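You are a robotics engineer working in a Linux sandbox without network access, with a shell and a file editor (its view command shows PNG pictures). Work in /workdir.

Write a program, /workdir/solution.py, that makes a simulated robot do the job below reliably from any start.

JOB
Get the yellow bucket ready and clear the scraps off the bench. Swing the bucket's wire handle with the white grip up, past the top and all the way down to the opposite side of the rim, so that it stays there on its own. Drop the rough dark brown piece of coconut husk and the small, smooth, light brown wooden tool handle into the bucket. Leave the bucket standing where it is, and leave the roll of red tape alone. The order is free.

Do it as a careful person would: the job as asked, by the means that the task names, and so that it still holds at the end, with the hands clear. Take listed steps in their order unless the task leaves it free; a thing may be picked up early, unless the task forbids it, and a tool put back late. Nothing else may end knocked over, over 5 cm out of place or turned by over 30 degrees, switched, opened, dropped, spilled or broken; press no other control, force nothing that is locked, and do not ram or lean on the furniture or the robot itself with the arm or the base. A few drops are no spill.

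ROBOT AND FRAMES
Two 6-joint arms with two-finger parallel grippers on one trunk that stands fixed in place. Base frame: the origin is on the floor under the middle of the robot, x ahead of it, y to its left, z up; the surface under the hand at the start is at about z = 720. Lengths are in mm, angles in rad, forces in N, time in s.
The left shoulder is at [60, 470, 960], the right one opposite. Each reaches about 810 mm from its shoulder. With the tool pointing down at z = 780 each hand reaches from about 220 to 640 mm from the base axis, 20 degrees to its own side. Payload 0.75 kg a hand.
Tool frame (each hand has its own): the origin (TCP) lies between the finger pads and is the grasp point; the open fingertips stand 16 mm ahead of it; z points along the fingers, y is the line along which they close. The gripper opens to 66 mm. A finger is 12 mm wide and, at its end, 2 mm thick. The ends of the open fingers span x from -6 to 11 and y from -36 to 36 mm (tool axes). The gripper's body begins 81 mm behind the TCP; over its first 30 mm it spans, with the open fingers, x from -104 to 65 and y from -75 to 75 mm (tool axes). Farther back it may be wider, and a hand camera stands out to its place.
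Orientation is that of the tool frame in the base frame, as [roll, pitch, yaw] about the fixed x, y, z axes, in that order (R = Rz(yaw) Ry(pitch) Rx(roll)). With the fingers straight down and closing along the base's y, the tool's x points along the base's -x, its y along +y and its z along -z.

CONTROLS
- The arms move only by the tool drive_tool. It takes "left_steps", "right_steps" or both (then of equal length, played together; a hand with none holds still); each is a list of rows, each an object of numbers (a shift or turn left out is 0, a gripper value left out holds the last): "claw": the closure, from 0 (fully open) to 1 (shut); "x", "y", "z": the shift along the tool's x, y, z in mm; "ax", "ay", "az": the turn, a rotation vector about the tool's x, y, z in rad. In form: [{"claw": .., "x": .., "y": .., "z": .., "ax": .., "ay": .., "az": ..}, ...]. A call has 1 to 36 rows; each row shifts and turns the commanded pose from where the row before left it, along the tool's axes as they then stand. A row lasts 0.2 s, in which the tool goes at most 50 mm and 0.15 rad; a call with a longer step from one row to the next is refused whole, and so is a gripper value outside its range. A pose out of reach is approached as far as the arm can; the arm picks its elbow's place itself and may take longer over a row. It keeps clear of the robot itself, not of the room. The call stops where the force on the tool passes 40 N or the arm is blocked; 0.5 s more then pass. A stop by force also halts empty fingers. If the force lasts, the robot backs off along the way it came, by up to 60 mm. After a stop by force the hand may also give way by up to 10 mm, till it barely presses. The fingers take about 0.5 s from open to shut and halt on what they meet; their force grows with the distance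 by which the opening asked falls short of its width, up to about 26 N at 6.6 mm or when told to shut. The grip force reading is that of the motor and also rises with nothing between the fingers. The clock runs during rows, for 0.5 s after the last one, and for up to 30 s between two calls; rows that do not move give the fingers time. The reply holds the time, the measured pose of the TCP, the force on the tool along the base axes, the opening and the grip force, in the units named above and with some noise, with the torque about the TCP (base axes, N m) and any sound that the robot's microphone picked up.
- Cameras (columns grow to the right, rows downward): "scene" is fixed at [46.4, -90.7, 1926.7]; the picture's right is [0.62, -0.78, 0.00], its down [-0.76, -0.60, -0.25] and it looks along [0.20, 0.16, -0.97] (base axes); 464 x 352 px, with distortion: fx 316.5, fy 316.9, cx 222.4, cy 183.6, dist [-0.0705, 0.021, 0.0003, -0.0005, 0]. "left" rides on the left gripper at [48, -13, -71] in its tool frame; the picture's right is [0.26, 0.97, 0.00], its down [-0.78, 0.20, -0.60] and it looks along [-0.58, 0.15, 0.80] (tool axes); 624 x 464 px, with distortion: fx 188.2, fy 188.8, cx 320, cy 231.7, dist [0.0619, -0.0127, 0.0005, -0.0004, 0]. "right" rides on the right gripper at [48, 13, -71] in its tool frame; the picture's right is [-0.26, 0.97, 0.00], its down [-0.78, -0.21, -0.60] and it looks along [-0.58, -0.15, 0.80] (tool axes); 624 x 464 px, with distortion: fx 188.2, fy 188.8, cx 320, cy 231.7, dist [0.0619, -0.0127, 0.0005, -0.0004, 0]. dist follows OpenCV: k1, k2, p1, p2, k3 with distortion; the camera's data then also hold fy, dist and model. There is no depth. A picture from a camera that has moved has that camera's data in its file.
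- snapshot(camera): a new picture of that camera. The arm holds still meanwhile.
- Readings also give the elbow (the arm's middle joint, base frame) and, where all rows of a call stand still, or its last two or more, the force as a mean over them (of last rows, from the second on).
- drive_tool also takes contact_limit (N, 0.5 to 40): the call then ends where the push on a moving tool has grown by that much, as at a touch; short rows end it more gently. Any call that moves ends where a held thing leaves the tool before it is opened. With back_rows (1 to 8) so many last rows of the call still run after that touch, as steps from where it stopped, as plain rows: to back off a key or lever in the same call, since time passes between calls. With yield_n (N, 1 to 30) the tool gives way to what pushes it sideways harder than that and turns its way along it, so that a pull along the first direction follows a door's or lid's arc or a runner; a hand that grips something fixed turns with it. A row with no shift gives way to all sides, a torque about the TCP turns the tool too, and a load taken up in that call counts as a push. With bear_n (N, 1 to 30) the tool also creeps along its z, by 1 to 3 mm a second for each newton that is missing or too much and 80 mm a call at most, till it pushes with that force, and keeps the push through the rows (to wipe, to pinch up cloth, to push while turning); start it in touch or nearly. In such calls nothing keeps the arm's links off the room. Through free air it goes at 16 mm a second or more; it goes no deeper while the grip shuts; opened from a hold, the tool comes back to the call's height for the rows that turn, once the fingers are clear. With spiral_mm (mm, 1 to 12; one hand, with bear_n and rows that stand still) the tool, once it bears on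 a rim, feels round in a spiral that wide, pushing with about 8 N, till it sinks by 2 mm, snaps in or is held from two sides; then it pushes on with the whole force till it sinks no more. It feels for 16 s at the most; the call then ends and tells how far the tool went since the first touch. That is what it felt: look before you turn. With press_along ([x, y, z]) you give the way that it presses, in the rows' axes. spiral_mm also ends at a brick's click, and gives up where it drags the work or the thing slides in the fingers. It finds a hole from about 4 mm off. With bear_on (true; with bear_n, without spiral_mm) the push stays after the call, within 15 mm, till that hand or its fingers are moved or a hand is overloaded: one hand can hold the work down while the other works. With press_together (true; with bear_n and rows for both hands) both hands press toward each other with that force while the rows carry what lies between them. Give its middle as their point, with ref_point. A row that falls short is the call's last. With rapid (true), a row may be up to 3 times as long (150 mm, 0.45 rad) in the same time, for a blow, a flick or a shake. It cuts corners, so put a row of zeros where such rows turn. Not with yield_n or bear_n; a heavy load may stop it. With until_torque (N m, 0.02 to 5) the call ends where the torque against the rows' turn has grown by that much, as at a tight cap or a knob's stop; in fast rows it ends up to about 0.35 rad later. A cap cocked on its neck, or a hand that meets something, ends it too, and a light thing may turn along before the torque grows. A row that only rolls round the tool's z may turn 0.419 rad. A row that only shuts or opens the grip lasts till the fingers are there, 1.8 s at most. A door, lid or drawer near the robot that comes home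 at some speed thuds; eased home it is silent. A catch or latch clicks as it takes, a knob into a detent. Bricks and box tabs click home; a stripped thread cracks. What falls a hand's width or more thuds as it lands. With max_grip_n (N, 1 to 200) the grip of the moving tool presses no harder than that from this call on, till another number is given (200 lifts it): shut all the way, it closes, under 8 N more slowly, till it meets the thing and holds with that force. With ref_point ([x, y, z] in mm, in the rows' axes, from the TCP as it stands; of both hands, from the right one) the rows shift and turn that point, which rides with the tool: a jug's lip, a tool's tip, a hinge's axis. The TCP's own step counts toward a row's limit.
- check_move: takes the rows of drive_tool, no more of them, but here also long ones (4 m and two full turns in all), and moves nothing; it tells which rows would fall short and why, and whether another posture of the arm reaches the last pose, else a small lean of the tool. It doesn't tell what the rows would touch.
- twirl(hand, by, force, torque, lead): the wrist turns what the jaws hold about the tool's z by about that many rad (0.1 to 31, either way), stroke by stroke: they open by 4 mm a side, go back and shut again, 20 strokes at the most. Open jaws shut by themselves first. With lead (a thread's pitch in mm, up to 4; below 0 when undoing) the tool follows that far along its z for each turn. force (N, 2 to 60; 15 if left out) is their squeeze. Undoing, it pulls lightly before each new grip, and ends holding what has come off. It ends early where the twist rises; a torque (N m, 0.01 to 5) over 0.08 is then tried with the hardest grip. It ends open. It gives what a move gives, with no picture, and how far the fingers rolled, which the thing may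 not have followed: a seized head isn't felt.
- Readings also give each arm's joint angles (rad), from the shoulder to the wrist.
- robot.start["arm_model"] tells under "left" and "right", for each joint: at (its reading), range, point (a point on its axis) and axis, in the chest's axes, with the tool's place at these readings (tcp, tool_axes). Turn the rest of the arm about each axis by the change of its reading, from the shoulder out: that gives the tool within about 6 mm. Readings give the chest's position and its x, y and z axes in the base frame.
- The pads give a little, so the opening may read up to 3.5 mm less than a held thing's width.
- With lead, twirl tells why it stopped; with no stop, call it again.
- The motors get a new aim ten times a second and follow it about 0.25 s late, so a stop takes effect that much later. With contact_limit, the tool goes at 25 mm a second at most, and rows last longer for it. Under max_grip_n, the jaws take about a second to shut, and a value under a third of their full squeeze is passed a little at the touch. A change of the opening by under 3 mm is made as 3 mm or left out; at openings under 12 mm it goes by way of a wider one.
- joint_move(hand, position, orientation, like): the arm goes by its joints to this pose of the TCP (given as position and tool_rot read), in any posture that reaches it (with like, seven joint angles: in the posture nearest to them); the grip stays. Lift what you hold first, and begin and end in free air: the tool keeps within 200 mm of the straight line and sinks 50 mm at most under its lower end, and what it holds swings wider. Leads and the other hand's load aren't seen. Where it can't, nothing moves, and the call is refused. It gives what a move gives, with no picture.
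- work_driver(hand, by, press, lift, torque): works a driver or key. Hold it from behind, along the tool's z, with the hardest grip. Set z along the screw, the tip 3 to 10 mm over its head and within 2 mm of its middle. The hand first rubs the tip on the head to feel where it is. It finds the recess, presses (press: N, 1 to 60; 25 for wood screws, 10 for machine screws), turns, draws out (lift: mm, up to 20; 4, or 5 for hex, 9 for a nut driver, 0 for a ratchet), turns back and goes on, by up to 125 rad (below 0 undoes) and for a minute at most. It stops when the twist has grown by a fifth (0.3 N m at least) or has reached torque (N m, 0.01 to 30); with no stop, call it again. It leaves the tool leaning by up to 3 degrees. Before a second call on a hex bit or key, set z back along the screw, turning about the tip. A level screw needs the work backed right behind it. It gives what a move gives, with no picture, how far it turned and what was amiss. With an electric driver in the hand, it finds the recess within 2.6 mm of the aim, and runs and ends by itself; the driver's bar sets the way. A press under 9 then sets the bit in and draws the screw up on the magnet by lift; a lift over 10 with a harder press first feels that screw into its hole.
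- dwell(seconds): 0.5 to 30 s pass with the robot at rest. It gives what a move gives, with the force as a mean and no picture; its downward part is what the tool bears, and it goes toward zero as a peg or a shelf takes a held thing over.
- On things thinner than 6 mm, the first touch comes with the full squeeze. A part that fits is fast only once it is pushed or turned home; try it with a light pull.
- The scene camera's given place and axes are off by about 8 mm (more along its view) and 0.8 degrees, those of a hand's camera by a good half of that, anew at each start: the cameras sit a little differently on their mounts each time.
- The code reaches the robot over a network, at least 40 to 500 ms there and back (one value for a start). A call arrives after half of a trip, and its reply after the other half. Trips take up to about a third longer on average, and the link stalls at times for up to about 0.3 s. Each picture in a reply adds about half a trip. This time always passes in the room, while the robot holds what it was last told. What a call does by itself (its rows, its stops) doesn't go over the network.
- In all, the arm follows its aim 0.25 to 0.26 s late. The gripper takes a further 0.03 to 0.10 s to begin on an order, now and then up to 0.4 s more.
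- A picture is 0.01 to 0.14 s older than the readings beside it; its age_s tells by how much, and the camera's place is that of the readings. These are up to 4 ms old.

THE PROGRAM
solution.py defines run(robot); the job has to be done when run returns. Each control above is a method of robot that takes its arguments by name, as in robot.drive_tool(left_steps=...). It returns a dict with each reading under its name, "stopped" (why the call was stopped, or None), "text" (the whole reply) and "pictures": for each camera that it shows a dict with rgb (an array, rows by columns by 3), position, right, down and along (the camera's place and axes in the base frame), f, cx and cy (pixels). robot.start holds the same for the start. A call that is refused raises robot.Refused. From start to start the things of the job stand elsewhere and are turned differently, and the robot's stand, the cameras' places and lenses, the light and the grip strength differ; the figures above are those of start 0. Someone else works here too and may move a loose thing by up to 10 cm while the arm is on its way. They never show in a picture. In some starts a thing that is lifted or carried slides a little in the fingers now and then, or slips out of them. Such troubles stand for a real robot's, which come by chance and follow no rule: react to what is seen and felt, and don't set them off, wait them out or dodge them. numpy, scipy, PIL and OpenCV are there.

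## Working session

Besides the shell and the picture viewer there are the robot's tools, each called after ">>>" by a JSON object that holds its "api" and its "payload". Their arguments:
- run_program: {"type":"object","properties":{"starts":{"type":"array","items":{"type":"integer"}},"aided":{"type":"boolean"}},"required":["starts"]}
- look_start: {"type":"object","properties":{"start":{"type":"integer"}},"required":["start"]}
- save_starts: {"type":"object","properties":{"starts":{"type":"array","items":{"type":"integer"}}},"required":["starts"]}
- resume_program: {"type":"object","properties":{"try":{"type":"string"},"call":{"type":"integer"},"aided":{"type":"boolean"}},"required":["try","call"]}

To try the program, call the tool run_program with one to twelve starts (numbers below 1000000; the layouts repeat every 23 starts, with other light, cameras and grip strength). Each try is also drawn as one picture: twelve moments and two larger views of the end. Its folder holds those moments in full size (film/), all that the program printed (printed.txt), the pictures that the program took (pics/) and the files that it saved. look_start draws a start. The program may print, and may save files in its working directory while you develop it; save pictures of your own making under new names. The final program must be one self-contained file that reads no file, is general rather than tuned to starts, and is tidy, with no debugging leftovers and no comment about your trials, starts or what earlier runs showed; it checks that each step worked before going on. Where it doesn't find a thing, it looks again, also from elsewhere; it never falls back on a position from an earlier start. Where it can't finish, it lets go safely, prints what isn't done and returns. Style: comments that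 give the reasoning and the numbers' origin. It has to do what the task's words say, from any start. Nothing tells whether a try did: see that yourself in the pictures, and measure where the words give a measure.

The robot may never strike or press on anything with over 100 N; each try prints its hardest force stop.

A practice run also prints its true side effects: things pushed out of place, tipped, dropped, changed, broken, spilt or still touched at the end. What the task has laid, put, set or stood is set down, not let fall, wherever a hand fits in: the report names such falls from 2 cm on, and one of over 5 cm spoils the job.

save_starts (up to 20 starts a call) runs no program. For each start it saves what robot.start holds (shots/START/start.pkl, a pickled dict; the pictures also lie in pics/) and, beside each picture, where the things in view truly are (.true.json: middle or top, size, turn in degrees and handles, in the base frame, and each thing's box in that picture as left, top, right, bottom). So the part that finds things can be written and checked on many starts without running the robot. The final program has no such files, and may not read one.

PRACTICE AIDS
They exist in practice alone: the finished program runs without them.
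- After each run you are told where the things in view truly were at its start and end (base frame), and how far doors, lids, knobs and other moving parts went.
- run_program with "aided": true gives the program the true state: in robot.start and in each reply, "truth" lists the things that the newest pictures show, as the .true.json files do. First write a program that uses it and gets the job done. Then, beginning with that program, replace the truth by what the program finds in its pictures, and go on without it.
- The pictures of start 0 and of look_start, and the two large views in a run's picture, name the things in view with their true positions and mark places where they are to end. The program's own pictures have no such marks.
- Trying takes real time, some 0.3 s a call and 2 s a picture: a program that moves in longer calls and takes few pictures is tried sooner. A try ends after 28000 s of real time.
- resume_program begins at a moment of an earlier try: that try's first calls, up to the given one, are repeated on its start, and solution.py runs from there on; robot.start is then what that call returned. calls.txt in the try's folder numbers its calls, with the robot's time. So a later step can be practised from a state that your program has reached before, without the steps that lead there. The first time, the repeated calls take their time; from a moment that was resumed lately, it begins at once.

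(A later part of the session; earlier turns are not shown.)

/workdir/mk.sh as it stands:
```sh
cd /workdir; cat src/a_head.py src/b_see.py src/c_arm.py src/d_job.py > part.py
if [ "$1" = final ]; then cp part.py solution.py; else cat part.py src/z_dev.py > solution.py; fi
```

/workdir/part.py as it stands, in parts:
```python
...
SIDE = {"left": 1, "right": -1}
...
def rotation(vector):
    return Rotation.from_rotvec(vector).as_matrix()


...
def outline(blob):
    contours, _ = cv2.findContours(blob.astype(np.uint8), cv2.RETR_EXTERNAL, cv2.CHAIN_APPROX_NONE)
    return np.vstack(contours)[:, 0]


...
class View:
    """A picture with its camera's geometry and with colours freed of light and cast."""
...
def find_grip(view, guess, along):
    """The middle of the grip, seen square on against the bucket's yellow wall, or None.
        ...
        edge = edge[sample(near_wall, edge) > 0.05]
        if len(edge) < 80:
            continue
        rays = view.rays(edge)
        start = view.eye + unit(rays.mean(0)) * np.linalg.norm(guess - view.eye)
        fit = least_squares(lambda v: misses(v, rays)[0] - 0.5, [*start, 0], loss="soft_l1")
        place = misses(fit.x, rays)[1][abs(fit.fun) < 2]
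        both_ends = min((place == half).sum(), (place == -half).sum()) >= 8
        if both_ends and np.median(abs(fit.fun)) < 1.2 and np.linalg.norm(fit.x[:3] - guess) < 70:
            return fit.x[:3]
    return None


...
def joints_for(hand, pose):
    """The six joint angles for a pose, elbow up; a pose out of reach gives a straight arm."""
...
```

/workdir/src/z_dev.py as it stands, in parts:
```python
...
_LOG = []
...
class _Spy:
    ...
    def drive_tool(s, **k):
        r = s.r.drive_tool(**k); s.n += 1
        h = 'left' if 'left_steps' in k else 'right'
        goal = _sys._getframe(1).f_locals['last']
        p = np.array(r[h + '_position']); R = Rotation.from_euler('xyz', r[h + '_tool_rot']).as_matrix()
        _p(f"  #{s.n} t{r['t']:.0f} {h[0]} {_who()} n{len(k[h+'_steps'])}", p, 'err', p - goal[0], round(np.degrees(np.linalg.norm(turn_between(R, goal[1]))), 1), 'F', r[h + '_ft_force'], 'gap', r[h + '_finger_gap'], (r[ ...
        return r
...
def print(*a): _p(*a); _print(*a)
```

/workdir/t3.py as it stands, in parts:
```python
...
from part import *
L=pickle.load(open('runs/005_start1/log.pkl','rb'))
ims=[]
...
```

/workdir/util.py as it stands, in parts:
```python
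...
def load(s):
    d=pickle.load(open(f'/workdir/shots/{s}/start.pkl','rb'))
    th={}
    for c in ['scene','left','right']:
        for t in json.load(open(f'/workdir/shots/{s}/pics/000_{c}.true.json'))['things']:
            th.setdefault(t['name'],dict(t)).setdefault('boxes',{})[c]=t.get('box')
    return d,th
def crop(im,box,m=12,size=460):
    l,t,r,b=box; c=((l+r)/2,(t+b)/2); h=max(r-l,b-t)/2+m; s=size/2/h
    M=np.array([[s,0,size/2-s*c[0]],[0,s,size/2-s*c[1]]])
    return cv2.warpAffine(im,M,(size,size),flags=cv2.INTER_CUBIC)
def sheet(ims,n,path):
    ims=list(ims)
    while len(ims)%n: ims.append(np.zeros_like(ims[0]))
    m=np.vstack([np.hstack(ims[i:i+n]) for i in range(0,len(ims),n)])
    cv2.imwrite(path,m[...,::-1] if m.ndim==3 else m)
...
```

```bash
cd /workdir && cat > lg.py <<'E'
from util import *
import glob, part as S
np.set_printoptions(precision=1,suppress=True,linewidth=200)
def views(pat,name):
    for d in sorted(glob.glob('runs/'+pat)):
        try: L=pickle.load(open(d+'/log.pkl','rb'))
        except Exception: continue
        for e in L:
            if isinstance(e,tuple) and e[0]==name:
                v=S.View(e[1]); v.eye=e[2]; v.blind=np.unpackbits(e[3])[:v.blind.size].reshape(v.blind.shape)>0; v.raw=e[1]['rgb']; v.pic=e[1]
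                yield d[5:],v,e[4]
def lab(im,t,size=(416,310)):
    im=cv2.resize(im,size,interpolation=cv2.INTER_AREA).copy(); cv2.putText(im,t,(3,im.shape[0]-8),0,.5,(0,255,0),1); return im
E
python - <<'E'
from lg import *
ims=[lab(v.raw,d,(624,464)) for d,v,a in views('008_start2','find_grip')][:2]
for s in (2,5,0): ims+=[lab(v.raw,d,(624,464)) for d,v,a in views(f'008_start{s}','find_scraps')][-1:]
for s in (6,21,14): ims+=[lab(v.raw,d,(624,464)) for d,v,a in views(f'008_start{s}','find_scraps') if a[0]==S.HUSK][-1:]
ims+=[lab(v.raw,d,(624,464)) for d,v,a in views('008_start13','find_grip')][-1:]
sheet(ims,3,'pics/z.png')
E
```

```text
(no output)
```

View /workdir/pics/z.png

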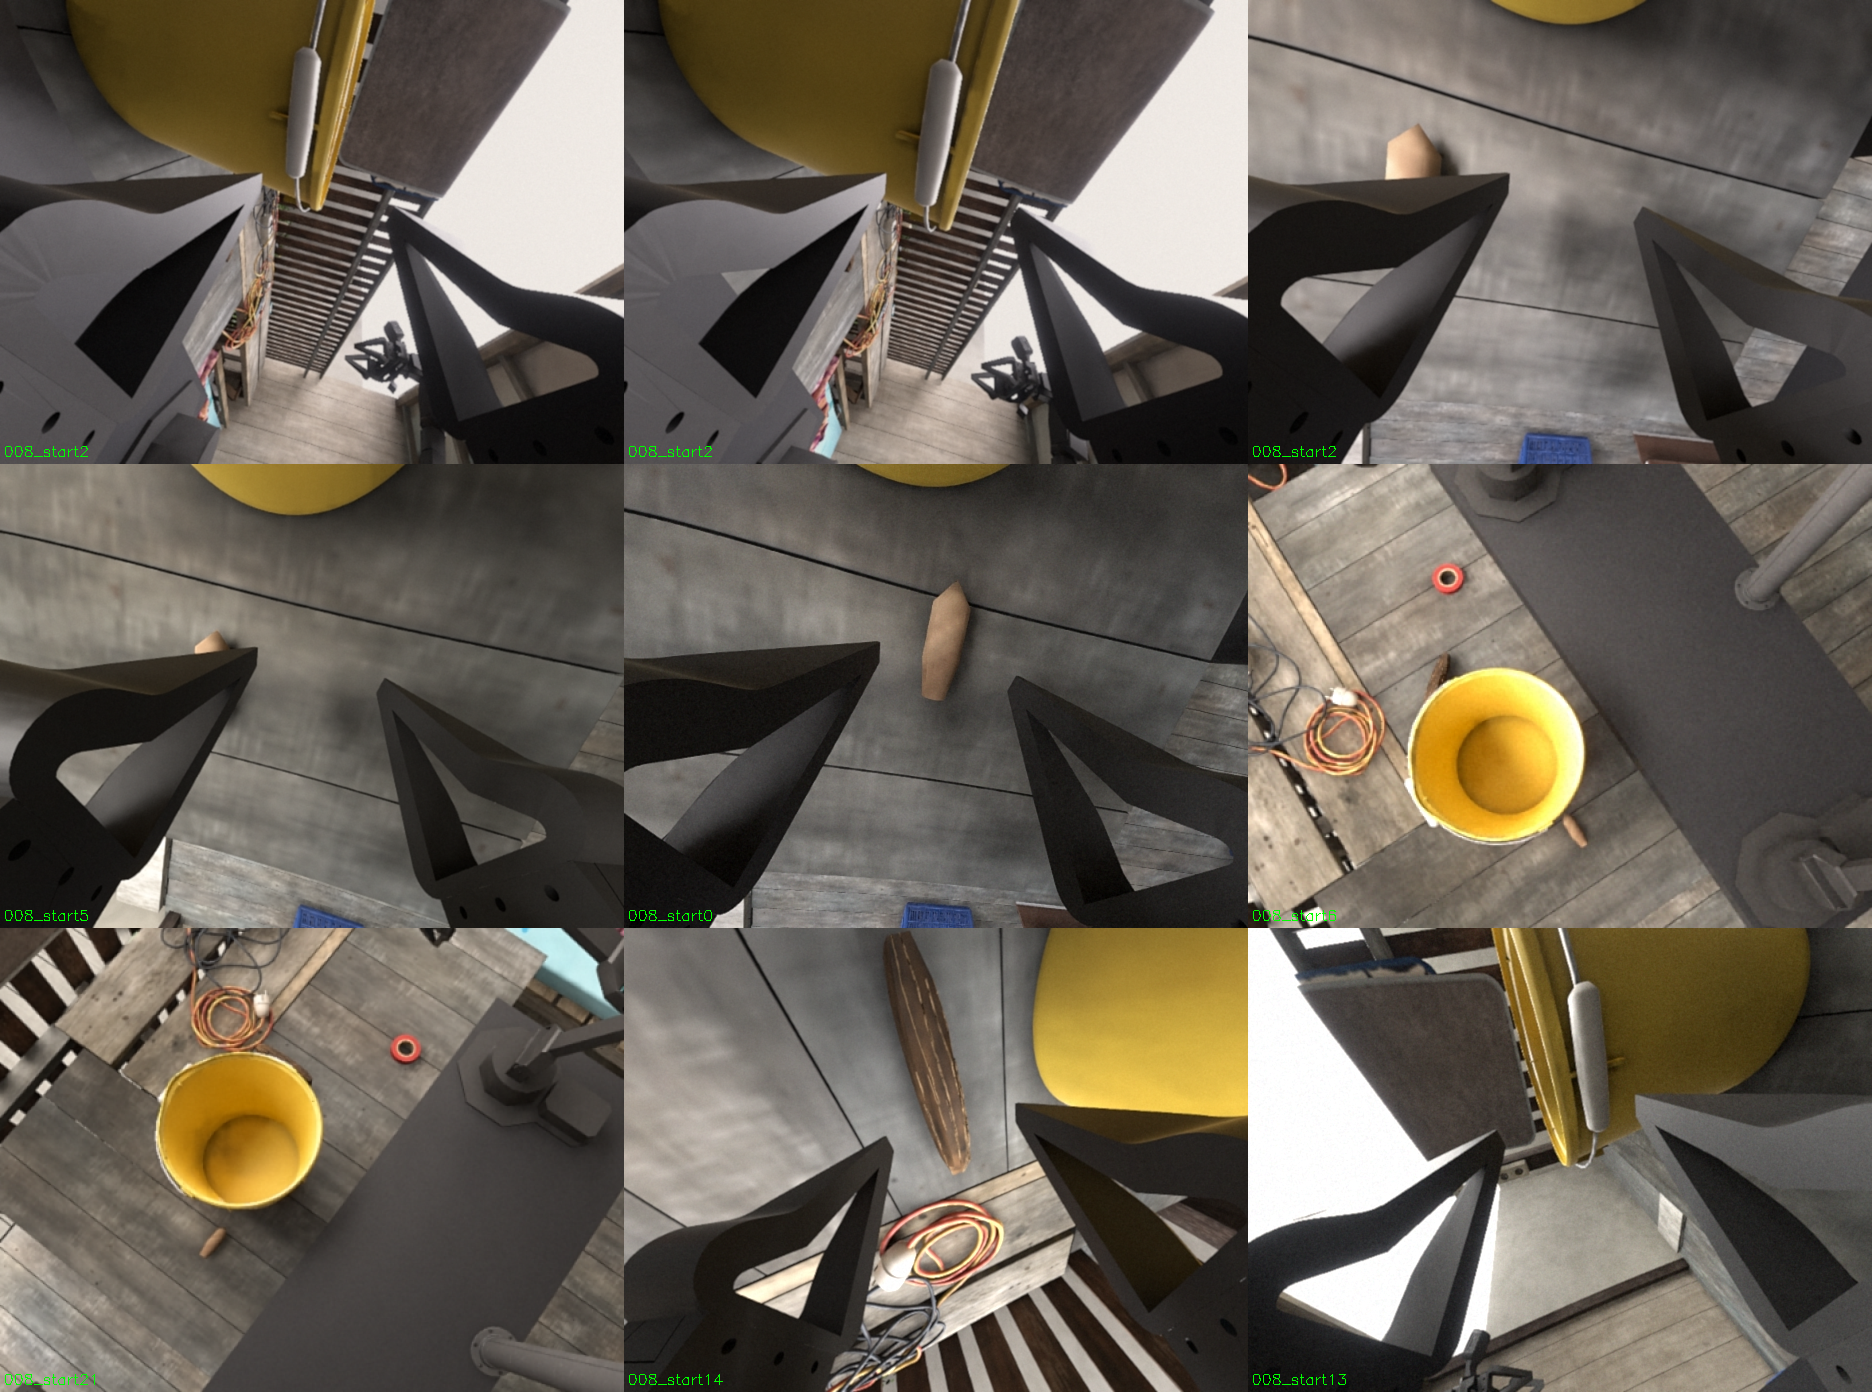

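```bash
cd /workdir && python - <<'E'
s=open('src/z_dev.py').read()
s=s.replace("        goal = _sys","""        if not hasattr(_Spy, 'c'): _Spy.c = {x: [np.array(s.start[x + '_position'], float), Rotation.from_euler('xyz', s.start[x + '_tool_rot']).as_matrix()] for x in SIDE}
        c = _Spy.c[h]; qs = []
        for row in k[h + '_steps']:
            c[0] = c[0] + c[1] @ [row['x'], row['y'], row['z']]; c[1] = c[1] @ rotation([row['ax'], row['ay'], row['az']]); qs.append(joints_for(h, c))
        m = [np.array(r[h + '_position']), Rotation.from_euler('xyz', r[h + '_tool_rot']).as_matrix()]
        _LOG.append(['q', h, np.array(qs), joints_for(h, m), r[h + '_joint angles'], r['stopped']])
        if r['stopped']: _Spy.c[h] = m
        goal = _sys""")
open('src/z_dev.py','w').write(s)
E
sh mk.sh; cat > t5.py <<'E'
from lg import *
from part import *
import inspect
src=inspect.getsource(S.find_grip).replace("        if both_ends and","        print('  ',len(edge),(place == half).sum(), (place == -half).sum(),np.median(abs(fit.fun)).round(2),fit.x); DBG.append(blob)\n        if both_ends and")
exec(src)
ims=[]
for d,v,a in views('008_*','find_grip'):
    DBG=[]; print(d); g=find_grip(v,*a)
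    if d in('008_start2','008_start7','008_start15'):
        im=v.raw.copy()
        for b in DBG: o=outline(b); im[o[:,1],o[:,0]]=(255,0,0)
        ims.append(crop(im,(200,0,440,240),0,400))
sheet(ims,5,'pics/z.png')
E
python t5.py
```

```text
008_start0
   234 25 43 0.77 [295.2 -27.6 970.1  -0. ]
008_start0
   308 30 59 0.56 [298.3 -27.9 965.9  -0. ]
008_start13
   255 0 21 5.08 [ 244.   -90.7  940.3 -191.5]
   219 24 41 0.79 [286.4 -13.4 982.5   0.1]
008_start13
   323 34 61 0.52 [293.1 -13.5 977.4   0.1]
008_start14
   280 29 52 0.85 [293.6  57.7 962.4   0. ]
008_start14
   307 30 58 0.62 [297.3  57.7 960.9   0. ]
008_start15
   185 24 34 0.67 [232.1 -57.2 973.1  -0. ]
008_start15
   333 35 65 0.61 [241.1 -55.1 971.   -0. ]
008_start2
   292 24 54 1.03 [243.6  18.3 947.6   0.1]
008_start2
   318 0 57 0.81 [237.3  17.5 950.6   0. ]
008_start2
   271 0 54 0.6 [235.8  19.3 951.7   0. ]
008_start2
   364 19 70 1.25 [245.1  18.1 948.1   0.1]
008_start20
   266 28 49 0.65 [295.7  63.5 963.6  -0. ]
008_start20
   308 28 60 0.72 [299.3  62.8 961.3  -0. ]
008_start21
   251 27 44 0.88 [244.7 -33.5 959.8   0.1]
008_start21
   310 22 60 0.71 [245.9 -32.7 958.2   0.1]
008_start3
   282 28 54 0.76 [245.5  24.4 941.2  -0. ]
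008_start3
   325 31 64 0.94 [248.9  24.5 943.3  -0. ]
008_start4
   274 28 50 0.61 [305.2  82.9 960.3  -0. ]
008_start4
   289 30 53 0.81 [309.2  79.9 960.    0. ]
008_start5
   241 27 45 0.75 [294.4 -26.4 970.   -0. ]
008_start5
   324 32 64 0.69 [298.3 -27.4 967.5  -0. ]
008_start6
   245 26 46 0.78 [239.7   4.2 957.5  -0. ]
008_start6
   318 33 62 0.88 [241.5   5.1 957.1  -0. ]
008_start7
   394 32 19 1.03 [220.8 -44.5 958.9   0.1]
008_start7
   246 0 50 0.57 [229.6 -32.8 959.2   0.1]
008_start7
   216 0 44 0.57 [228.8 -34.3 960.8   0.1]
008_start7
   290 21 52 1.11 [240.9 -32.7 956.1   0.1]
```

View /workdir/pics/z.png

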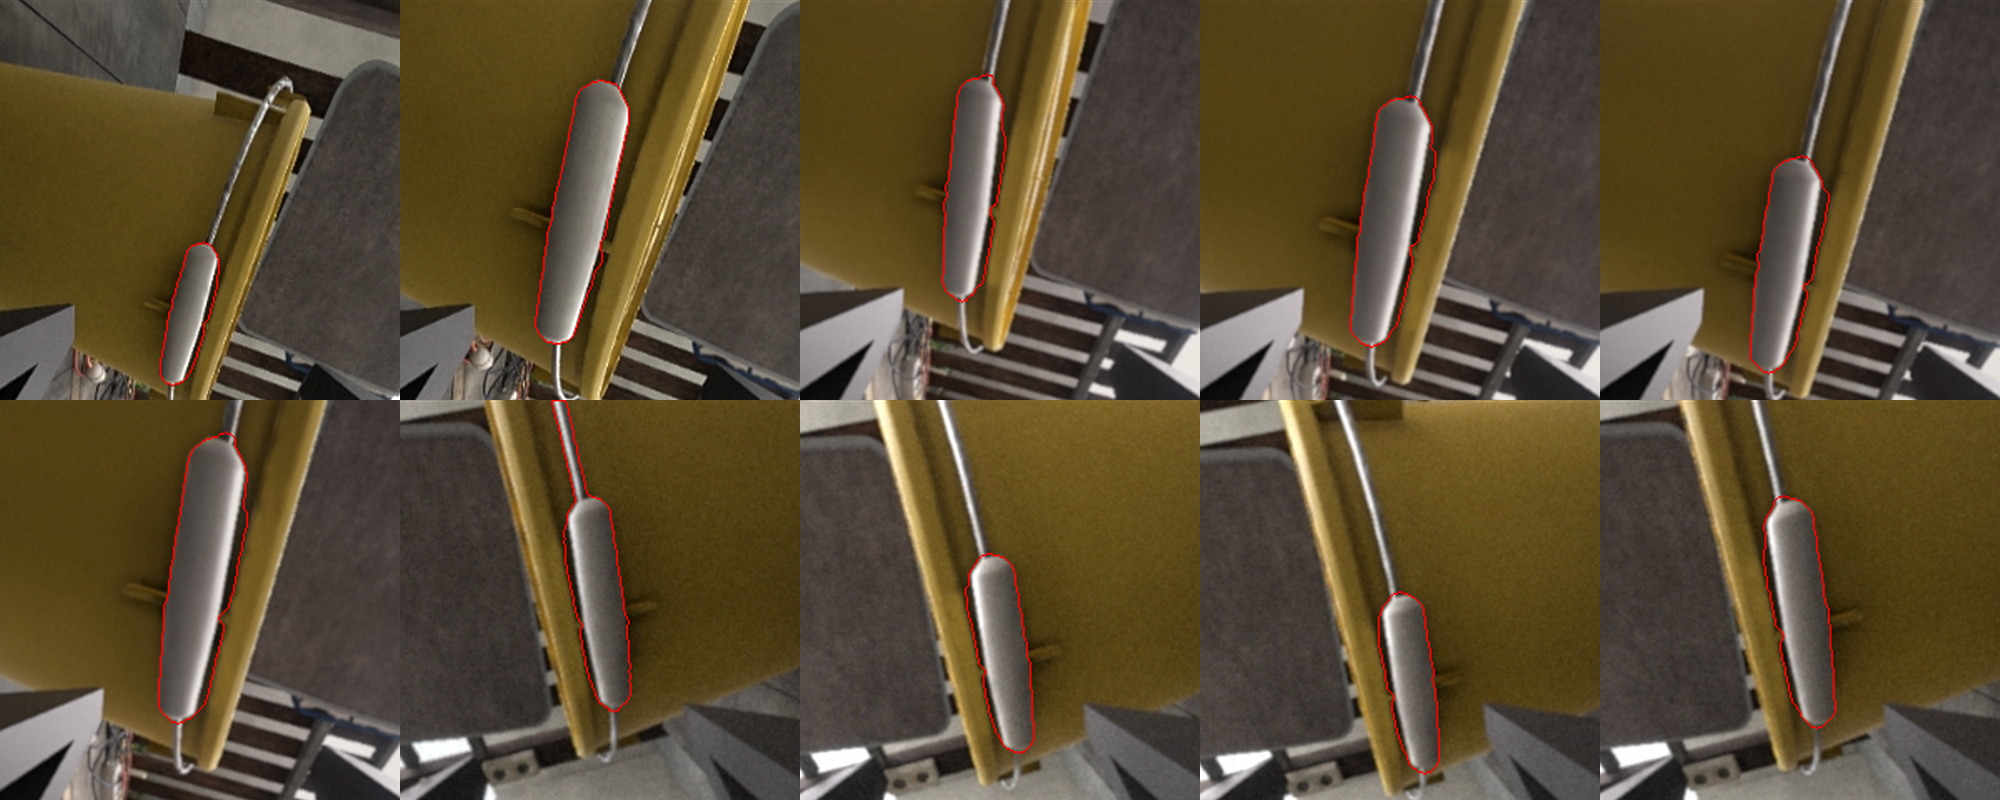

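>>> {"api": "run_program", "payload": {"starts": [8,9,10], "aided": true}}

```text
start 8: the program ran to its end; ended at 164 s after 122 calls; force stops 0; side effects: none; picture: runs/009_start8/film.png
truly, at the start (base frame, mm): bucket handle middle [260.0, 12.0, 958.0], turned to 93.0 degrees (shut 93.0, open -93.0); piece of coconut husk middle [407.0, -328.0, 748.0], turned 2.0 degrees; bucket middle [392.0, 13.0, 852.0], turned -90.0 degrees; loose wooden handle middle [342.0, 195.0, 732.0], turned -90.0 degrees; insulating tape middle [272.0, -387.0, 729.0], turned -90.0 degrees
truly, at the end (base frame, mm): bucket handle middle [520.0, 15.0, 958.0], turned to -93.0 degrees (shut 93.0, open -93.0); piece of coconut husk middle [392.0, 36.0, 752.0], turned 45.0 degrees; bucket middle [387.0, 14.0, 852.0], turned -89.0 degrees; loose wooden handle middle [429.0, 181.0, 732.0], turned -91.0 degrees; insulating tape middle [272.0, -387.0, 729.0], turned -90.0 degrees
truly, parts that move: bucket handle turns from 93 (shut) to -93 (open) degrees: 93 at the start, -93 to 93 on the way, -93 at the end
True
True
SETBACK the views of the wooden tool handle don't agree

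start 9: the program ran to its end; ended at 226 s after 136 calls; force stops 0; side effects: none; picture: runs/009_start9/film.png
truly, at the start (base frame, mm): bucket handle middle [260.0, 12.0, 958.0], turned to 93.0 degrees (shut 93.0, open -93.0); piece of coconut husk middle [314.0, -211.0, 748.0], turned -152.0 degrees; bucket middle [392.0, 13.0, 852.0], turned -90.0 degrees; loose wooden handle middle [342.0, 195.0, 732.0], turned -90.0 degrees; insulating tape middle [272.0, -387.0, 729.0], turned -90.0 degrees
truly, at the end (base frame, mm): bucket handle middle [301.0, 12.0, 958.0], turned to 93.0 degrees (shut 93.0, open -93.0); piece of coconut husk middle [425.0, -25.0, 737.0], turned 136.0 degrees; bucket middle [434.0, 7.0, 852.0], turned -92.0 degrees; loose wooden handle middle [481.0, 72.0, 736.0], turned 151.0 degrees; insulating tape middle [272.0, -387.0, 729.0], turned -90.0 degrees
truly, parts that move: bucket handle turns from 93 (shut) to -93 (open) degrees: 93 at the start, 22.3 to 93 on the way, 93 at the end; tape drawer slides from 0 (shut) to 260 (open) mm: 0 at the start, 0 to 0 on the way, 0 at the end
False
True
True

start 10: the program ran to its end; ended at 191 s after 139 calls; force stops 0; side effects: none; picture: runs/009_start10/film.png
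truly, at the start (base frame, mm): bucket handle middle [260.0, 12.0, 958.0], turned to 93.0 degrees (shut 93.0, open -93.0); piece of coconut husk middle [282.0, -220.0, 748.0], turned -150.0 degrees; bucket middle [392.0, 13.0, 852.0], turned -90.0 degrees; loose wooden handle middle [342.0, 195.0, 732.0], turned -90.0 degrees; insulating tape middle [272.0, -387.0, 729.0], turned -90.0 degrees
truly, at the end (base frame, mm): bucket handle middle [525.0, 13.0, 958.0], turned to -93.0 degrees (shut 93.0, open -93.0); piece of coconut husk middle [407.0, -15.0, 737.0], turned -133.0 degrees; bucket middle [392.0, 13.0, 852.0], turned -90.0 degrees; loose wooden handle middle [468.0, -24.0, 736.0], turned -110.0 degrees; insulating tape middle [272.0, -387.0, 729.0], turned -90.0 degrees
truly, parts that move: bucket handle turns from 93 (shut) to -93 (open) degrees: 93 at the start, -93 to 93 on the way, -93 at the end; tape drawer slides from 0 (shut) to 260 (open) mm: 0 at the start, 0 to 0 on the way, 0 at the end; tool drawer slides from 0 (shut) to 260 (open) mm: 0 at the start, 0 to 0 on the way, 0 at the end
True
True
True
```

```bash
cd /workdir && cut -c1-150 runs/009_start9/dev.txt | sed -n '2,/find_wire/p' | grep -v 'look<\|aim_at' | head -60; python - <<'E'
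from lg import *
import matplotlib; matplotlib.use('Agg'); import matplotlib.pyplot as P
f,ax=P.subplots(3,6,figsize=(18,8))
for r,s in enumerate((8,9,10)):
  L=[e for e in pickle.load(open(f'runs/009_start{s}/log.pkl','rb')) if e[0]=='q']
  for h in S.SIDE:
    M=[]
    for e in L:
        if e[1]==h:
            if e[5]: break
            M.append(e)
    qc=np.degrees([e[2][-1] for e in M]); qm=np.degrees([e[3] for e in M])
    for j in range(6): ax[r,j].plot(np.arcsinh(np.diff(qm[:,j])*3),(qc-qm)[1:,j],'.'); ax[r,j].grid(True)
P.tight_layout(); P.savefig('pics/z.png',dpi=85)
E
```

```text
 > find_bucket [409.2 12.3 985. ] 0.1s
 > find_tape [ 298.7 -385.1 740. ] 0.0s
 > find_swing_direction [1. 0. 0.] 0.0s
  #2 t3 l travel<ready n8 [332.3 380.4 954.8] err [2.3 0.4 4.8] 0.9 F [2.5, 0.3, 5.9] gap 65.9  
  #4 snap left [('t handle', 93.0, [260.0, 12.0, 958.0]), ('bucket', None, [392.0, 13.0, 852.0])]
 > measure_mount [-0.8 -1.4 -2.4] 0.2s
 > find_tape None 0.0s
  #11 snap left [('t handle', 93.0, [260.0, 12.0, 958.0]), ('bucket', None, [392.0, 13.0, 852.0])]
 > find_grip [259.7 25.5 974.7] 0.0s
  #15 snap left [('t handle', 93.0, [260.0, 12.0, 958.0]), ('bucket', None, [392.0, 13.0, 852.0])]
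 > find_grip [264.5 22.7 970.8] 0.0s
  #16 t24 l settle<swing_handle n3 [226.9  37.  993.9] err [0.  0.5 1.9] 0.4 F [-3.0, -17.5, -6.8] gap 65.9  
  #17 t26 l settle<swing_handle n6 [256.2  37.2 988.3] err [0.  0.2 2.5] 0.6 F [-1.3, -15.6, -3.7] gap 65.9  
  #18 t27 l settle<swing_handle n1 [257.3  37.6 987.4] err [1.1 0.6 1.6] 0.3 F [-0.4, -7.6, -4.6] gap 65.9  
  #19 t28 l settle<swing_handle n1 [257.4  37.6 987.4] err [1.2 0.6 1.6] 0.3 F [0.8, -6.6, -3.1] gap 65.9  
  #20 t29 l settle<swing_handle n1 [256.8  38.9 988.6] err [0.6 1.9 2.8] 0.7 F [1.5, 5.2, 0.0] gap 65.9  
  #21 t30 l settle<swing_handle n1 [256.3  38.7 989.3] err [0.1 1.7 3.5] 0.3 F [0.1, 12.0, 0.9] gap 65.9  
  #22 t32 l settle<swing_handle n5 [255.9  32.6 998.3] err [ -2.7  -4.5 -18.1] 2.2 F [-0.3, 0.2, -10.1] gap 65.9  
  #23 t34 l settle<swing_handle n4 [ 257.9   36.  1016.6] err [-0.7 -1.1  0.2] 0.2 F [0.0, -1.9, -9.9] gap 65.9  
  #24 t36 l settle<swing_handle n5 [ 259.9   35.  1042.8] err [ 0.7 -2.1  0. ] 0.2 F [0.3, 0.9, -9.5] gap 65.9  
  #25 t38 l settle<swing_handle n4 [ 269.2   37.7 1063.7] err [-0.8  0.4 -0.5] 0.5 F [-1.5, -1.5, -8.7] gap 65.9  
  #26 t40 l settle<swing_handle n6 [ 291.6   37.1 1087.5] err [-0.  -0.5  1.6] 0.3 F [-1.3, -5.3, -6.8] gap 65.9  
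  #27 t42 l settle<swing_handle n5 [ 314.5   37.4 1095.7] err [-0.2 -0.6 -2. ] 0.4 F [-1.2, -1.2, -8.8] gap 65.9  
  #28 t46 l fingers<swing_handle n1 [ 315.2   36.8 1098. ] err [ 0.7 -0.6  2.3] 0.4 F [1.9, -8.4, 0.2] gap 19.4  
  #29 t48 l fingers<swing_handle n1 [ 315.4   36.8 1098.2] err [0.2 0.  0.2] 0.1 F [2.3, -9.6, -2.7] gap 37.4  
  #30 t49 l settle<swing_handle n5 [ 344.9   43.2 1130. ] err [-1.2  4.6 17.3] 2.1 F [-8.8, 20.4, -9.5] gap 37.4  
  #31 t51 l settle<swing_handle n3 [ 345.5   38.2 1120.7] err [-0.6 -0.4  8. ] 1.0 F [-1.7, 0.0, 4.3] gap 37.4  
  #32 t52 l settle<swing_handle n2 [ 345.9   38.  1110.1] err [-0.2 -0.6 -2.6] 0.3 F [-1.1, -4.0, 8.5] gap 37.4  
  #33 t54 l settle<swing_handle n4 [ 371.5   39.3 1117.1] err [ 1.1  0.3 -5.1] 0.8 F [-11.8, 24.4, -15.1] gap 37.4  
  #34 t55 l settle<swing_handle n1 [ 371.2   38.3 1122.4] err [ 0.8 -0.7  0.2] 0.2 F [-12.0, 25.0, -15.0] gap 37.4  
  #35 t57 l settle<swing_handle n4 [ 398.4   35.7 1112.3] err [  2.7  -3.6 -16. ] 1.7 F [8.1, -14.1, 5.9] gap 37.4  
  #36 t58 l settle<swing_handle n3 [ 396.1   38.4 1121.8] err [ 0.4 -0.9 -6.5] 0.9 F [7.7, -12.8, 2.6] gap 37.4  
  #37 t60 l settle<swing_handle n1 [ 396.9   39.2 1128.4] err [ 1.2 -0.1  0.1] 0.4 F [10.0, -16.5, 5.7] gap 37.4  
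  #38 t61 l settle<swing_handle n3 [ 415.2   41.1 1131.4] err [-0.9  1.8  3.8] 1.0 F [4.6, -7.2, 1.3] gap 37.4  
  #39 t62 l settle<swing_handle n1 [ 417.    39.  1130.3] err [ 0.9 -0.3  2.7] 0.8 F [9.9, -10.4, 5.2] gap 37.4  
  #40 t64 l settle<swing_handle n3 [ 433.5   42.5 1136.5] err [-2.6  3.7 12.9] 1.3 F [8.9, -8.8, 10.5] gap 37.4  
  #41 t65 l settle<swing_handle n2 [ 434.2   39.7 1130.1] err [-1.9  0.9  6.5] 0.8 F [1.0, -2.0, 5.9] gap 37.4  
  #42 t66 l settle<swing_handle n1 [ 436.8   38.2 1120.4] err [ 0.7 -0.6 -3.2] 0.4 F [-19.9, 18.2, -14.9] gap 37.4  
  #43 t68 l settle<swing_handle n3 [ 454.9   39.5 1118.4] err [-0.2  1.3  2.3] 0.3 F [-0.1, -0.2, 4.5] gap 37.4  
  #44 t69 l settle<swing_handle n4 [ 479.    37.8 1104.4] err [ 0.3  0.1 -0.3] 0.3 F [-1.6, 1.8, 3.9] gap 37.4  
  #45 t71 l settle<swing_handle n4 [ 501.5   36.5 1085.3] err [ 1.4 -1.1 -3.9] 0.7 F [-13.7, 9.1, -3.7] gap 37.4  
  #46 t73 l settle<swing_handle n1 [ 502.2   37.4 1082.1] err [ 2.1 -0.2 -7.1] 0.6 F [15.1, -9.8, 8.7] gap 37.4  
  #47 t74 l settle<swing_handle n1 [ 502.2   37.3 1081.8] err [ 2.1 -0.3 -7.4] 0.4 F [11.6, -8.2, 2.8] gap 37.4  
  #48 t75 l settle<swing_handle n1 [ 499.9   38.4 1087.2] err [-0.2  0.8 -2. ] 0.8 F [14.4, -7.6, 4.0] gap 37.4  
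  #49 t77 l settle<swing_handle n4 [ 513.4   36.9 1087.6] err [-5.2 -0.7 17.1] 1.4 F [2.4, -2.2, 6.0] gap 37.4  
  #50 t78 l settle<swing_handle n3 [ 518.7   37.9 1074.3] err [0.1 0.3 3.8] 0.9 F [2.1, -2.4, 7.0] gap 37.4  
  #51 t80 l settle<swing_handle n4 [ 532.6   38.9 1043. ] err [-0.9  1.  -6.1] 1.0 F [-24.0, 16.7, -7.0] gap 37.4  
  #52 t81 l settle<swing_handle n1 [ 535.    38.  1049.3] err [1.5 0.1 0.2] 0.2 F [-27.1, 18.5, -9.2] gap 37.4  
  #53 t83 l settle<swing_handle n4 [ 544.4   36.7 1030.8] err [-0.1 -1.   5.2] 0.6 F [-7.5, 4.1, 1.7] gap 37.4  
  #54 t84 l settle<swing_handle n1 [ 544.4   37.5 1026.3] err [-0.1 -0.2  0.7] 0.2 F [-13.8, 7.0, -1.7] gap 37.4  
  #55 t86 l fingers<swing_handle n1 [ 544.4   37.7 1022.2] err [ 0.   0.2 -4.1] 0.5 F [-10.6, 7.2, -2.5] gap 65.5  
  #56 t87 l swing_handle n3 [ 540.1   66.  1101.1] err [-1.1  0.7  0.1] 0.3 F [-13.6, 6.9, -3.7] gap 65.5  
  #57 t90 l travel<swing_handle n11 [ 414.9  344.2 1067.9] err [ 7.2 -1.  -7.1] 1.1 F [15.6, -0.5, 0.8] gap 65.5  
  #59 snap left [('t handle', 93.0, [301.0, 11.0, 958.0]), ('bucket', None, [433.0, 6.0, 852.0])]
 > find_wire_side 0 0.0sTraceback (most recent call last):
  File "<stdin>", line 2, in <module>
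ModuleNotFoundError: No module named 'matplotlib'
```

View /workdir/pics/z.png

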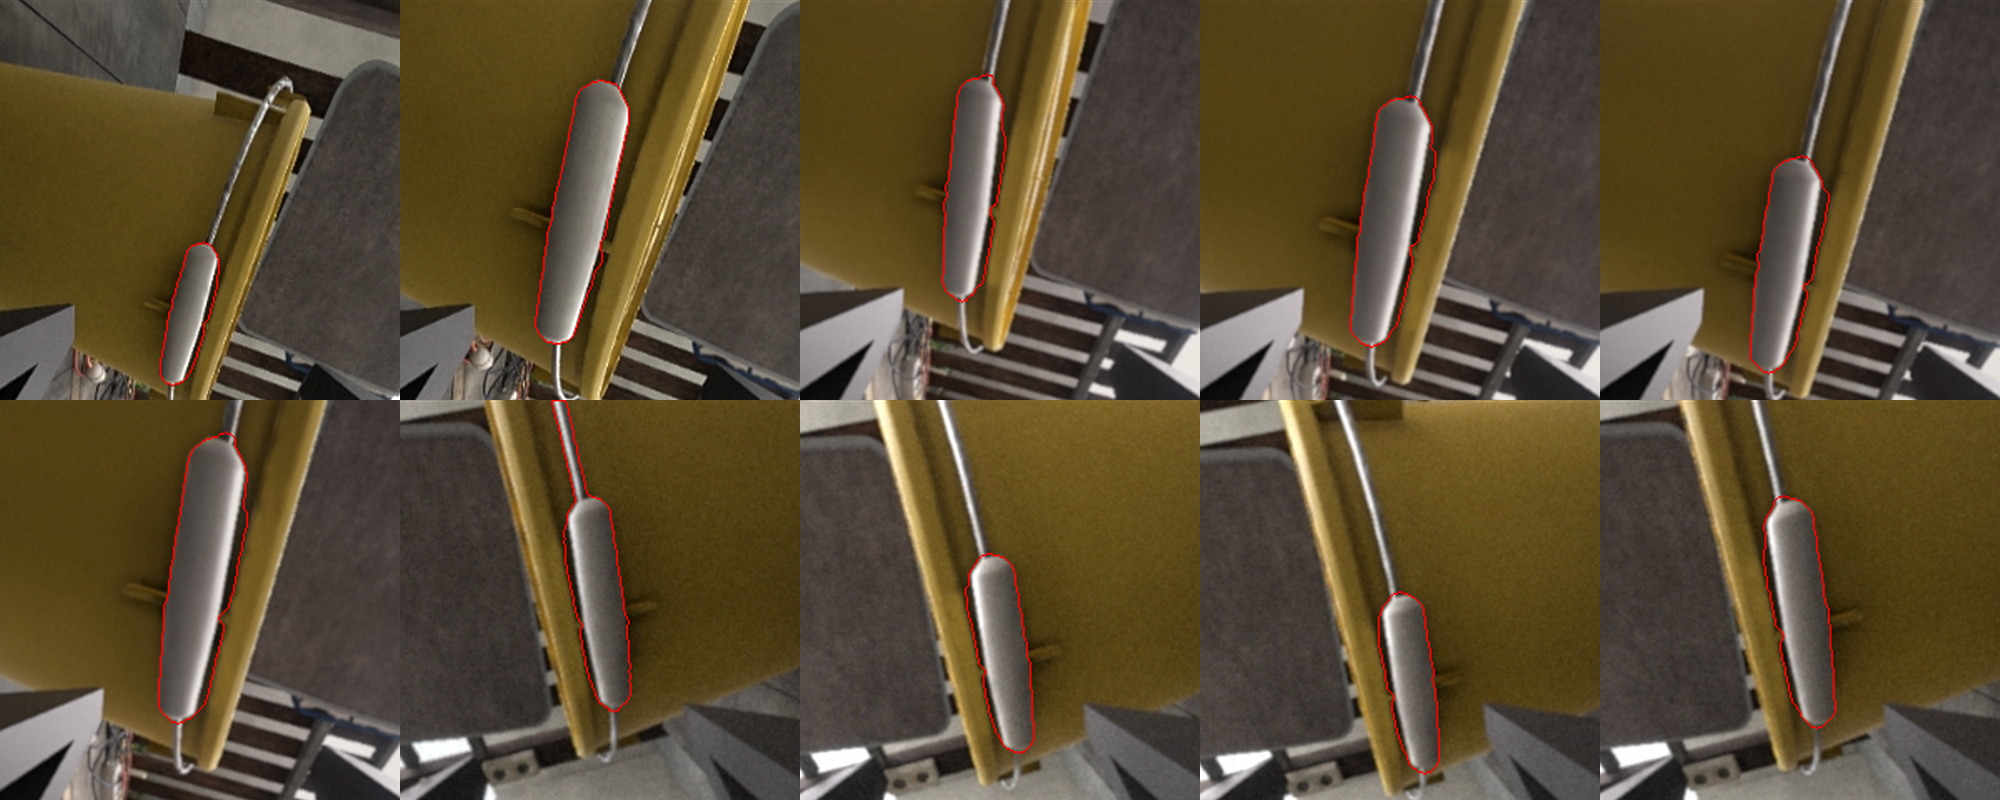

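```bash
cd /workdir && cat > t6.py <<'E'
from lg import *
import sys
np.set_printoptions(precision=2)
for d in sorted(glob.glob('runs/'+sys.argv[1])):
  L=[e for e in pickle.load(open(d+'/log.pkl','rb')) if e[0]=='q']
  for h in S.SIDE:
    M=[]
    for e in L:
        if e[1]==h:
            if e[5]: break
            M.append(e)
    qc=np.degrees([e[2][-1] for e in M]); qm=np.degrees([e[3] for e in M]); lag=(qc-qm)[1:]; dq=np.diff(qm,axis=0)
    for i,e in enumerate(M[1:]):
        if len(e[2])>3: dq[i]=np.where(np.sign(e[2][-1]-e[2][-2])==np.sign(dq[i]),dq[i],0)
    print(d[5:],h,len(M),'| '.join(f"q{j+1} +{np.median(lag[dq[:,j]>.6,j]):.2f}({np.std(lag[dq[:,j]>.6,j]):.2f}) -{np.median(lag[dq[:,j]<-.6,j]):.2f}({np.std(lag[dq[:,j]<-.6,j]):.2f})" for j in range(6)))
    if len(sys.argv)>2 and d.endswith('9') and h=='left':
        for i in range(10,50): print(i,len(M[i+1][2]),qm[i+1,:3].round(0),dq[i,:5].round(1),lag[i,:5])
E
python t6.py '009*' 1
```

```text
009_start10 left 67 q1 +0.30(0.21) --0.34(0.22)| q2 +0.12(0.55) --2.37(0.60)| q3 +0.17(0.32) --0.67(0.90)| q4 +-0.17(0.33) --0.72(0.39)| q5 +0.22(0.38) --0.58(0.36)| q6 +0.27(0.45) --0.17(0.47)
009_start10 right 33 q1 +0.32(0.27) --0.21(0.04)| q2 +0.24(0.33) --2.11(0.84)| q3 +0.59(0.37) --0.49(0.42)| q4 +0.46(0.34) -0.26(0.17)| q5 +0.25(0.38) --0.62(0.24)| q6 +0.16(0.18) --0.16(0.25)
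009_start8 left 68 q1 +0.31(0.34) -0.36(0.22)| q2 +-0.57(0.90) --2.52(1.30)| q3 +0.41(0.90) --0.83(1.49)| q4 +0.38(1.06) --0.64(2.68)| q5 +2.40(1.47) --0.31(1.19)| q6 +0.13(1.88) --1.20(2.36)
009_start8 right 33 q1 +0.01(0.17) --0.33(0.06)| q2 +0.16(0.30) --2.49(0.81)| q3 +0.45(0.36) --0.32(0.35)| q4 +0.11(0.12) -0.05(0.00)| q5 +0.17(0.19) --0.45(0.33)| q6 +-0.01(0.18) --0.30(0.11)
009_start9 left 65 q1 +0.21(0.13) --0.47(0.09)| q2 +-0.43(0.47) --2.58(0.49)| q3 +0.61(0.41) --0.08(0.86)| q4 +-0.08(0.24) --0.76(0.17)| q5 +-0.33(0.57) --0.66(0.33)| q6 +0.26(0.31) --0.16(0.26)
10 3 [-94.  27.  97.] [ 3.8 -3.3  8.2  2.4 -3.9] [ 0.04 -2.48  0.23 -0.08 -0.6 ]
11 6 [-90.  27.  98.] [ 3.9  0.   1.   2.3 -3.9] [ 0.09 -2.08  0.07 -0.35 -0.51]
12 1 [-90.  27.  98.] [ 0.2  0.   0.  -0.1 -0.2] [-0.08 -1.63 -0.17 -0.36 -0.12]
13 1 [-90.  27.  98.] [ 0.  0. -0.  0. -0.] [-0.26 -1.19 -0.41 -0.36  0.28]
14 1 [-90.  27.  98.] [-0.1 -0.   0.  -0.   0.5] [-0.33 -0.7  -0.68 -0.36  0.16]
15 1 [-90.  27.  98.] [-0.1 -0.  -0.1  0.1  0.1] [-0.33 -0.19 -0.91 -0.43 -0.09]
16 5 [-90.  27.  96.] [ 0.  -0.1 -2.1 -0.4  0.2] [ 0.02 -2.59 -0.74 -0.38  0.08]
17 4 [-90.  24.  96.] [ 0.3 -2.4 -0.1  0.   0.2] [ 0.11 -2.57 -0.65 -0.23  0.02]
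18 5 [-89.  22.  94.] [ 0.2 -2.  -2.2 -0.2  0.8] [ 0.03 -2.77 -0.35 -0.27 -0.06]
19 4 [-88.  20.  92.] [ 1.2 -1.8 -1.5  0.  -0.2] [ 0.16 -2.83 -0.38 -0.14 -0.63]
20 6 [-84.  17.  85.] [ 4.3 -3.1 -6.8 -9.7 -4.4] [ 0.26 -2.32 -0.73 -0.48 -0.36]
21 5 [-79.  17.  79.] [ 4.6  0.  -6.3 -8.9 -2.1] [ 0.36 -2.18 -1.15 -0.63 -0.02]
22 1 [-79.  17.  78.] [ 0.1  0.  -0.6 -0.4  0.1] [ 0.21 -2.21 -0.5  -0.23 -0.1 ]
23 1 [-79.  17.  79.] [-0.   0.   0.   0.1 -0. ] [ 0.21 -2.21 -0.52 -0.36 -0.09]
24 5 [-70.  20.  58.] [  9.2   3.2 -20.7 -22.4   7.7] [ 0.39 -0.25 -0.33 -0.71 -0.21]
25 3 [-70.  21.  58.] [-0.   0.7  0.6 -0.3 -1.1] [ 0.41  0.09  0.62 -0.55 -0.39]
26 2 [-70.  22.  59.] [ 0.   0.6  0.9 -0.  -0.1] [ 0.4  -0.12  0.56 -0.37 -0.42]
27 4 [-64.  30.  41.] [  6.    8.1 -18.4 -10.   10.4] [ 0.39 -0.47  0.18 -0.74 -0.33]
28 1 [-64.  30.  39.] [ 0.1  0.3 -1.6 -0.6  0.6] [ 0.26 -1.01  1.21 -0.53 -0.83]
29 4 [-57.  30.  39.] [  6.9   0.   -0.7 -13.2  -4.8] [ 0.36 -2.58  1.1  -0.8  -0.83]
30 3 [-57.  29.  39.] [ 0.2 -1.2  0.2 -0.6  0.1] [ 0.24 -2.89  0.53 -0.42 -0.76]
31 1 [-57.  29.  38.] [ 0.  -0.2 -0.7  0.3  0.1] [ 0.09 -3.07  0.89 -0.27 -0.89]
32 3 [-50.  29.  38.] [  7.   -0.3  -0.2 -14.8  -3.2] [ 0.29 -2.66  1.08 -0.69 -1.23]
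33 1 [-50.  29.  38.] [ 0.2  0.   0.4 -0.4 -1. ] [ 0.14 -2.34  0.86 -0.41 -0.56]
34 3 [-43.  29.  38.] [  6.5   0.4   0.1 -14.3  -2.3] [ 0.29 -1.07  1.16 -0.95 -0.82]
35 2 [-43.  30.  39.] [ 0.1  0.6  0.2 -0.8 -0.3] [ 0.23 -0.28  0.85 -0.59 -0.56]
36 1 [-43.  31.  38.] [-0.   1.3 -0.7  0.3  0.6] [ 0.19 -0.78  1.18 -0.48 -0.83]
37 3 [-39.  33.  38.] [ 3.9  1.5 -0.1 -8.1 -2.3] [ 0.2  -0.54  1.32 -0.82 -1.01]
38 4 [-37.  35.  38.] [ 2.6  2.6 -0.2 -4.4 -3.5] [ 0.24 -0.58  1.45 -1.15 -1.03]
39 4 [-35.  38.  38.] [ 1.7  2.3  0.8 -2.6 -4.1] [ 0.08 -1.07  1.49 -0.64 -0.85]
40 1 [-35.  38.  39.] [ 0.  -0.1  0.6  0.3 -0.3] [-0.07 -1.56  1.04 -0.36 -0.49]
41 1 [-35.  38.  39.] [-0.1 -0.   0.1  0.1 -0.1] [-0.18 -1.97  0.43 -0.23  0.  ]
42 1 [-35.  38.  38.] [-0.1  0.1 -1.4  0.3  1.5] [-0.24 -2.43  1.11 -0.36 -0.94]
43 4 [-34.  38.  38.] [ 0.7  0.6  0.  -1.1 -3.1] [ 0.21 -1.15  1.89 -0.91 -1.31]
44 3 [-34.  39.  39.] [ 0.4  0.7  1.1 -0.5 -1.1] [ 0.21 -0.38  0.99 -0.87 -0.4 ]
45 4 [-33.  43.  38.] [ 0.8  3.5 -0.7 -0.4 -0.8] [ 0.12 -0.62  0.52 -0.72 -0.73]
46 1 [-33.  43.  37.] [ 0.   0.2 -1.2  0.1 -0.1] [ 0.01 -1.03  1.28 -0.7  -1.03]
47 4 [-32.  45.  37.] [ 0.8  1.9  0.6 -2.2 -2. ] [ 0.11 -0.83  1.76 -0.83 -0.96]
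48 1 [-32.  45.  38.] [ 0.1  0.3  0.1 -0.2  0.3] [ 0.1  -0.9   1.98 -0.74 -1.1 ]
49 1 [-32.  45.  37.] [ 0.   0.4 -0.2  0.1  0.3] [ 0.08 -1.32  2.15 -0.79 -1.39]
009_start9 right 32 q1 +0.10(0.09) --0.10(0.18)| q2 +0.12(0.46) --2.14(0.70)| q3 +0.50(0.31) --0.37(0.48)| q4 +0.73(0.35) -0.71(0.41)| q5 +0.15(0.27) --0.58(0.35)| q6 +0.17(0.10) -0.18(0.58)
```

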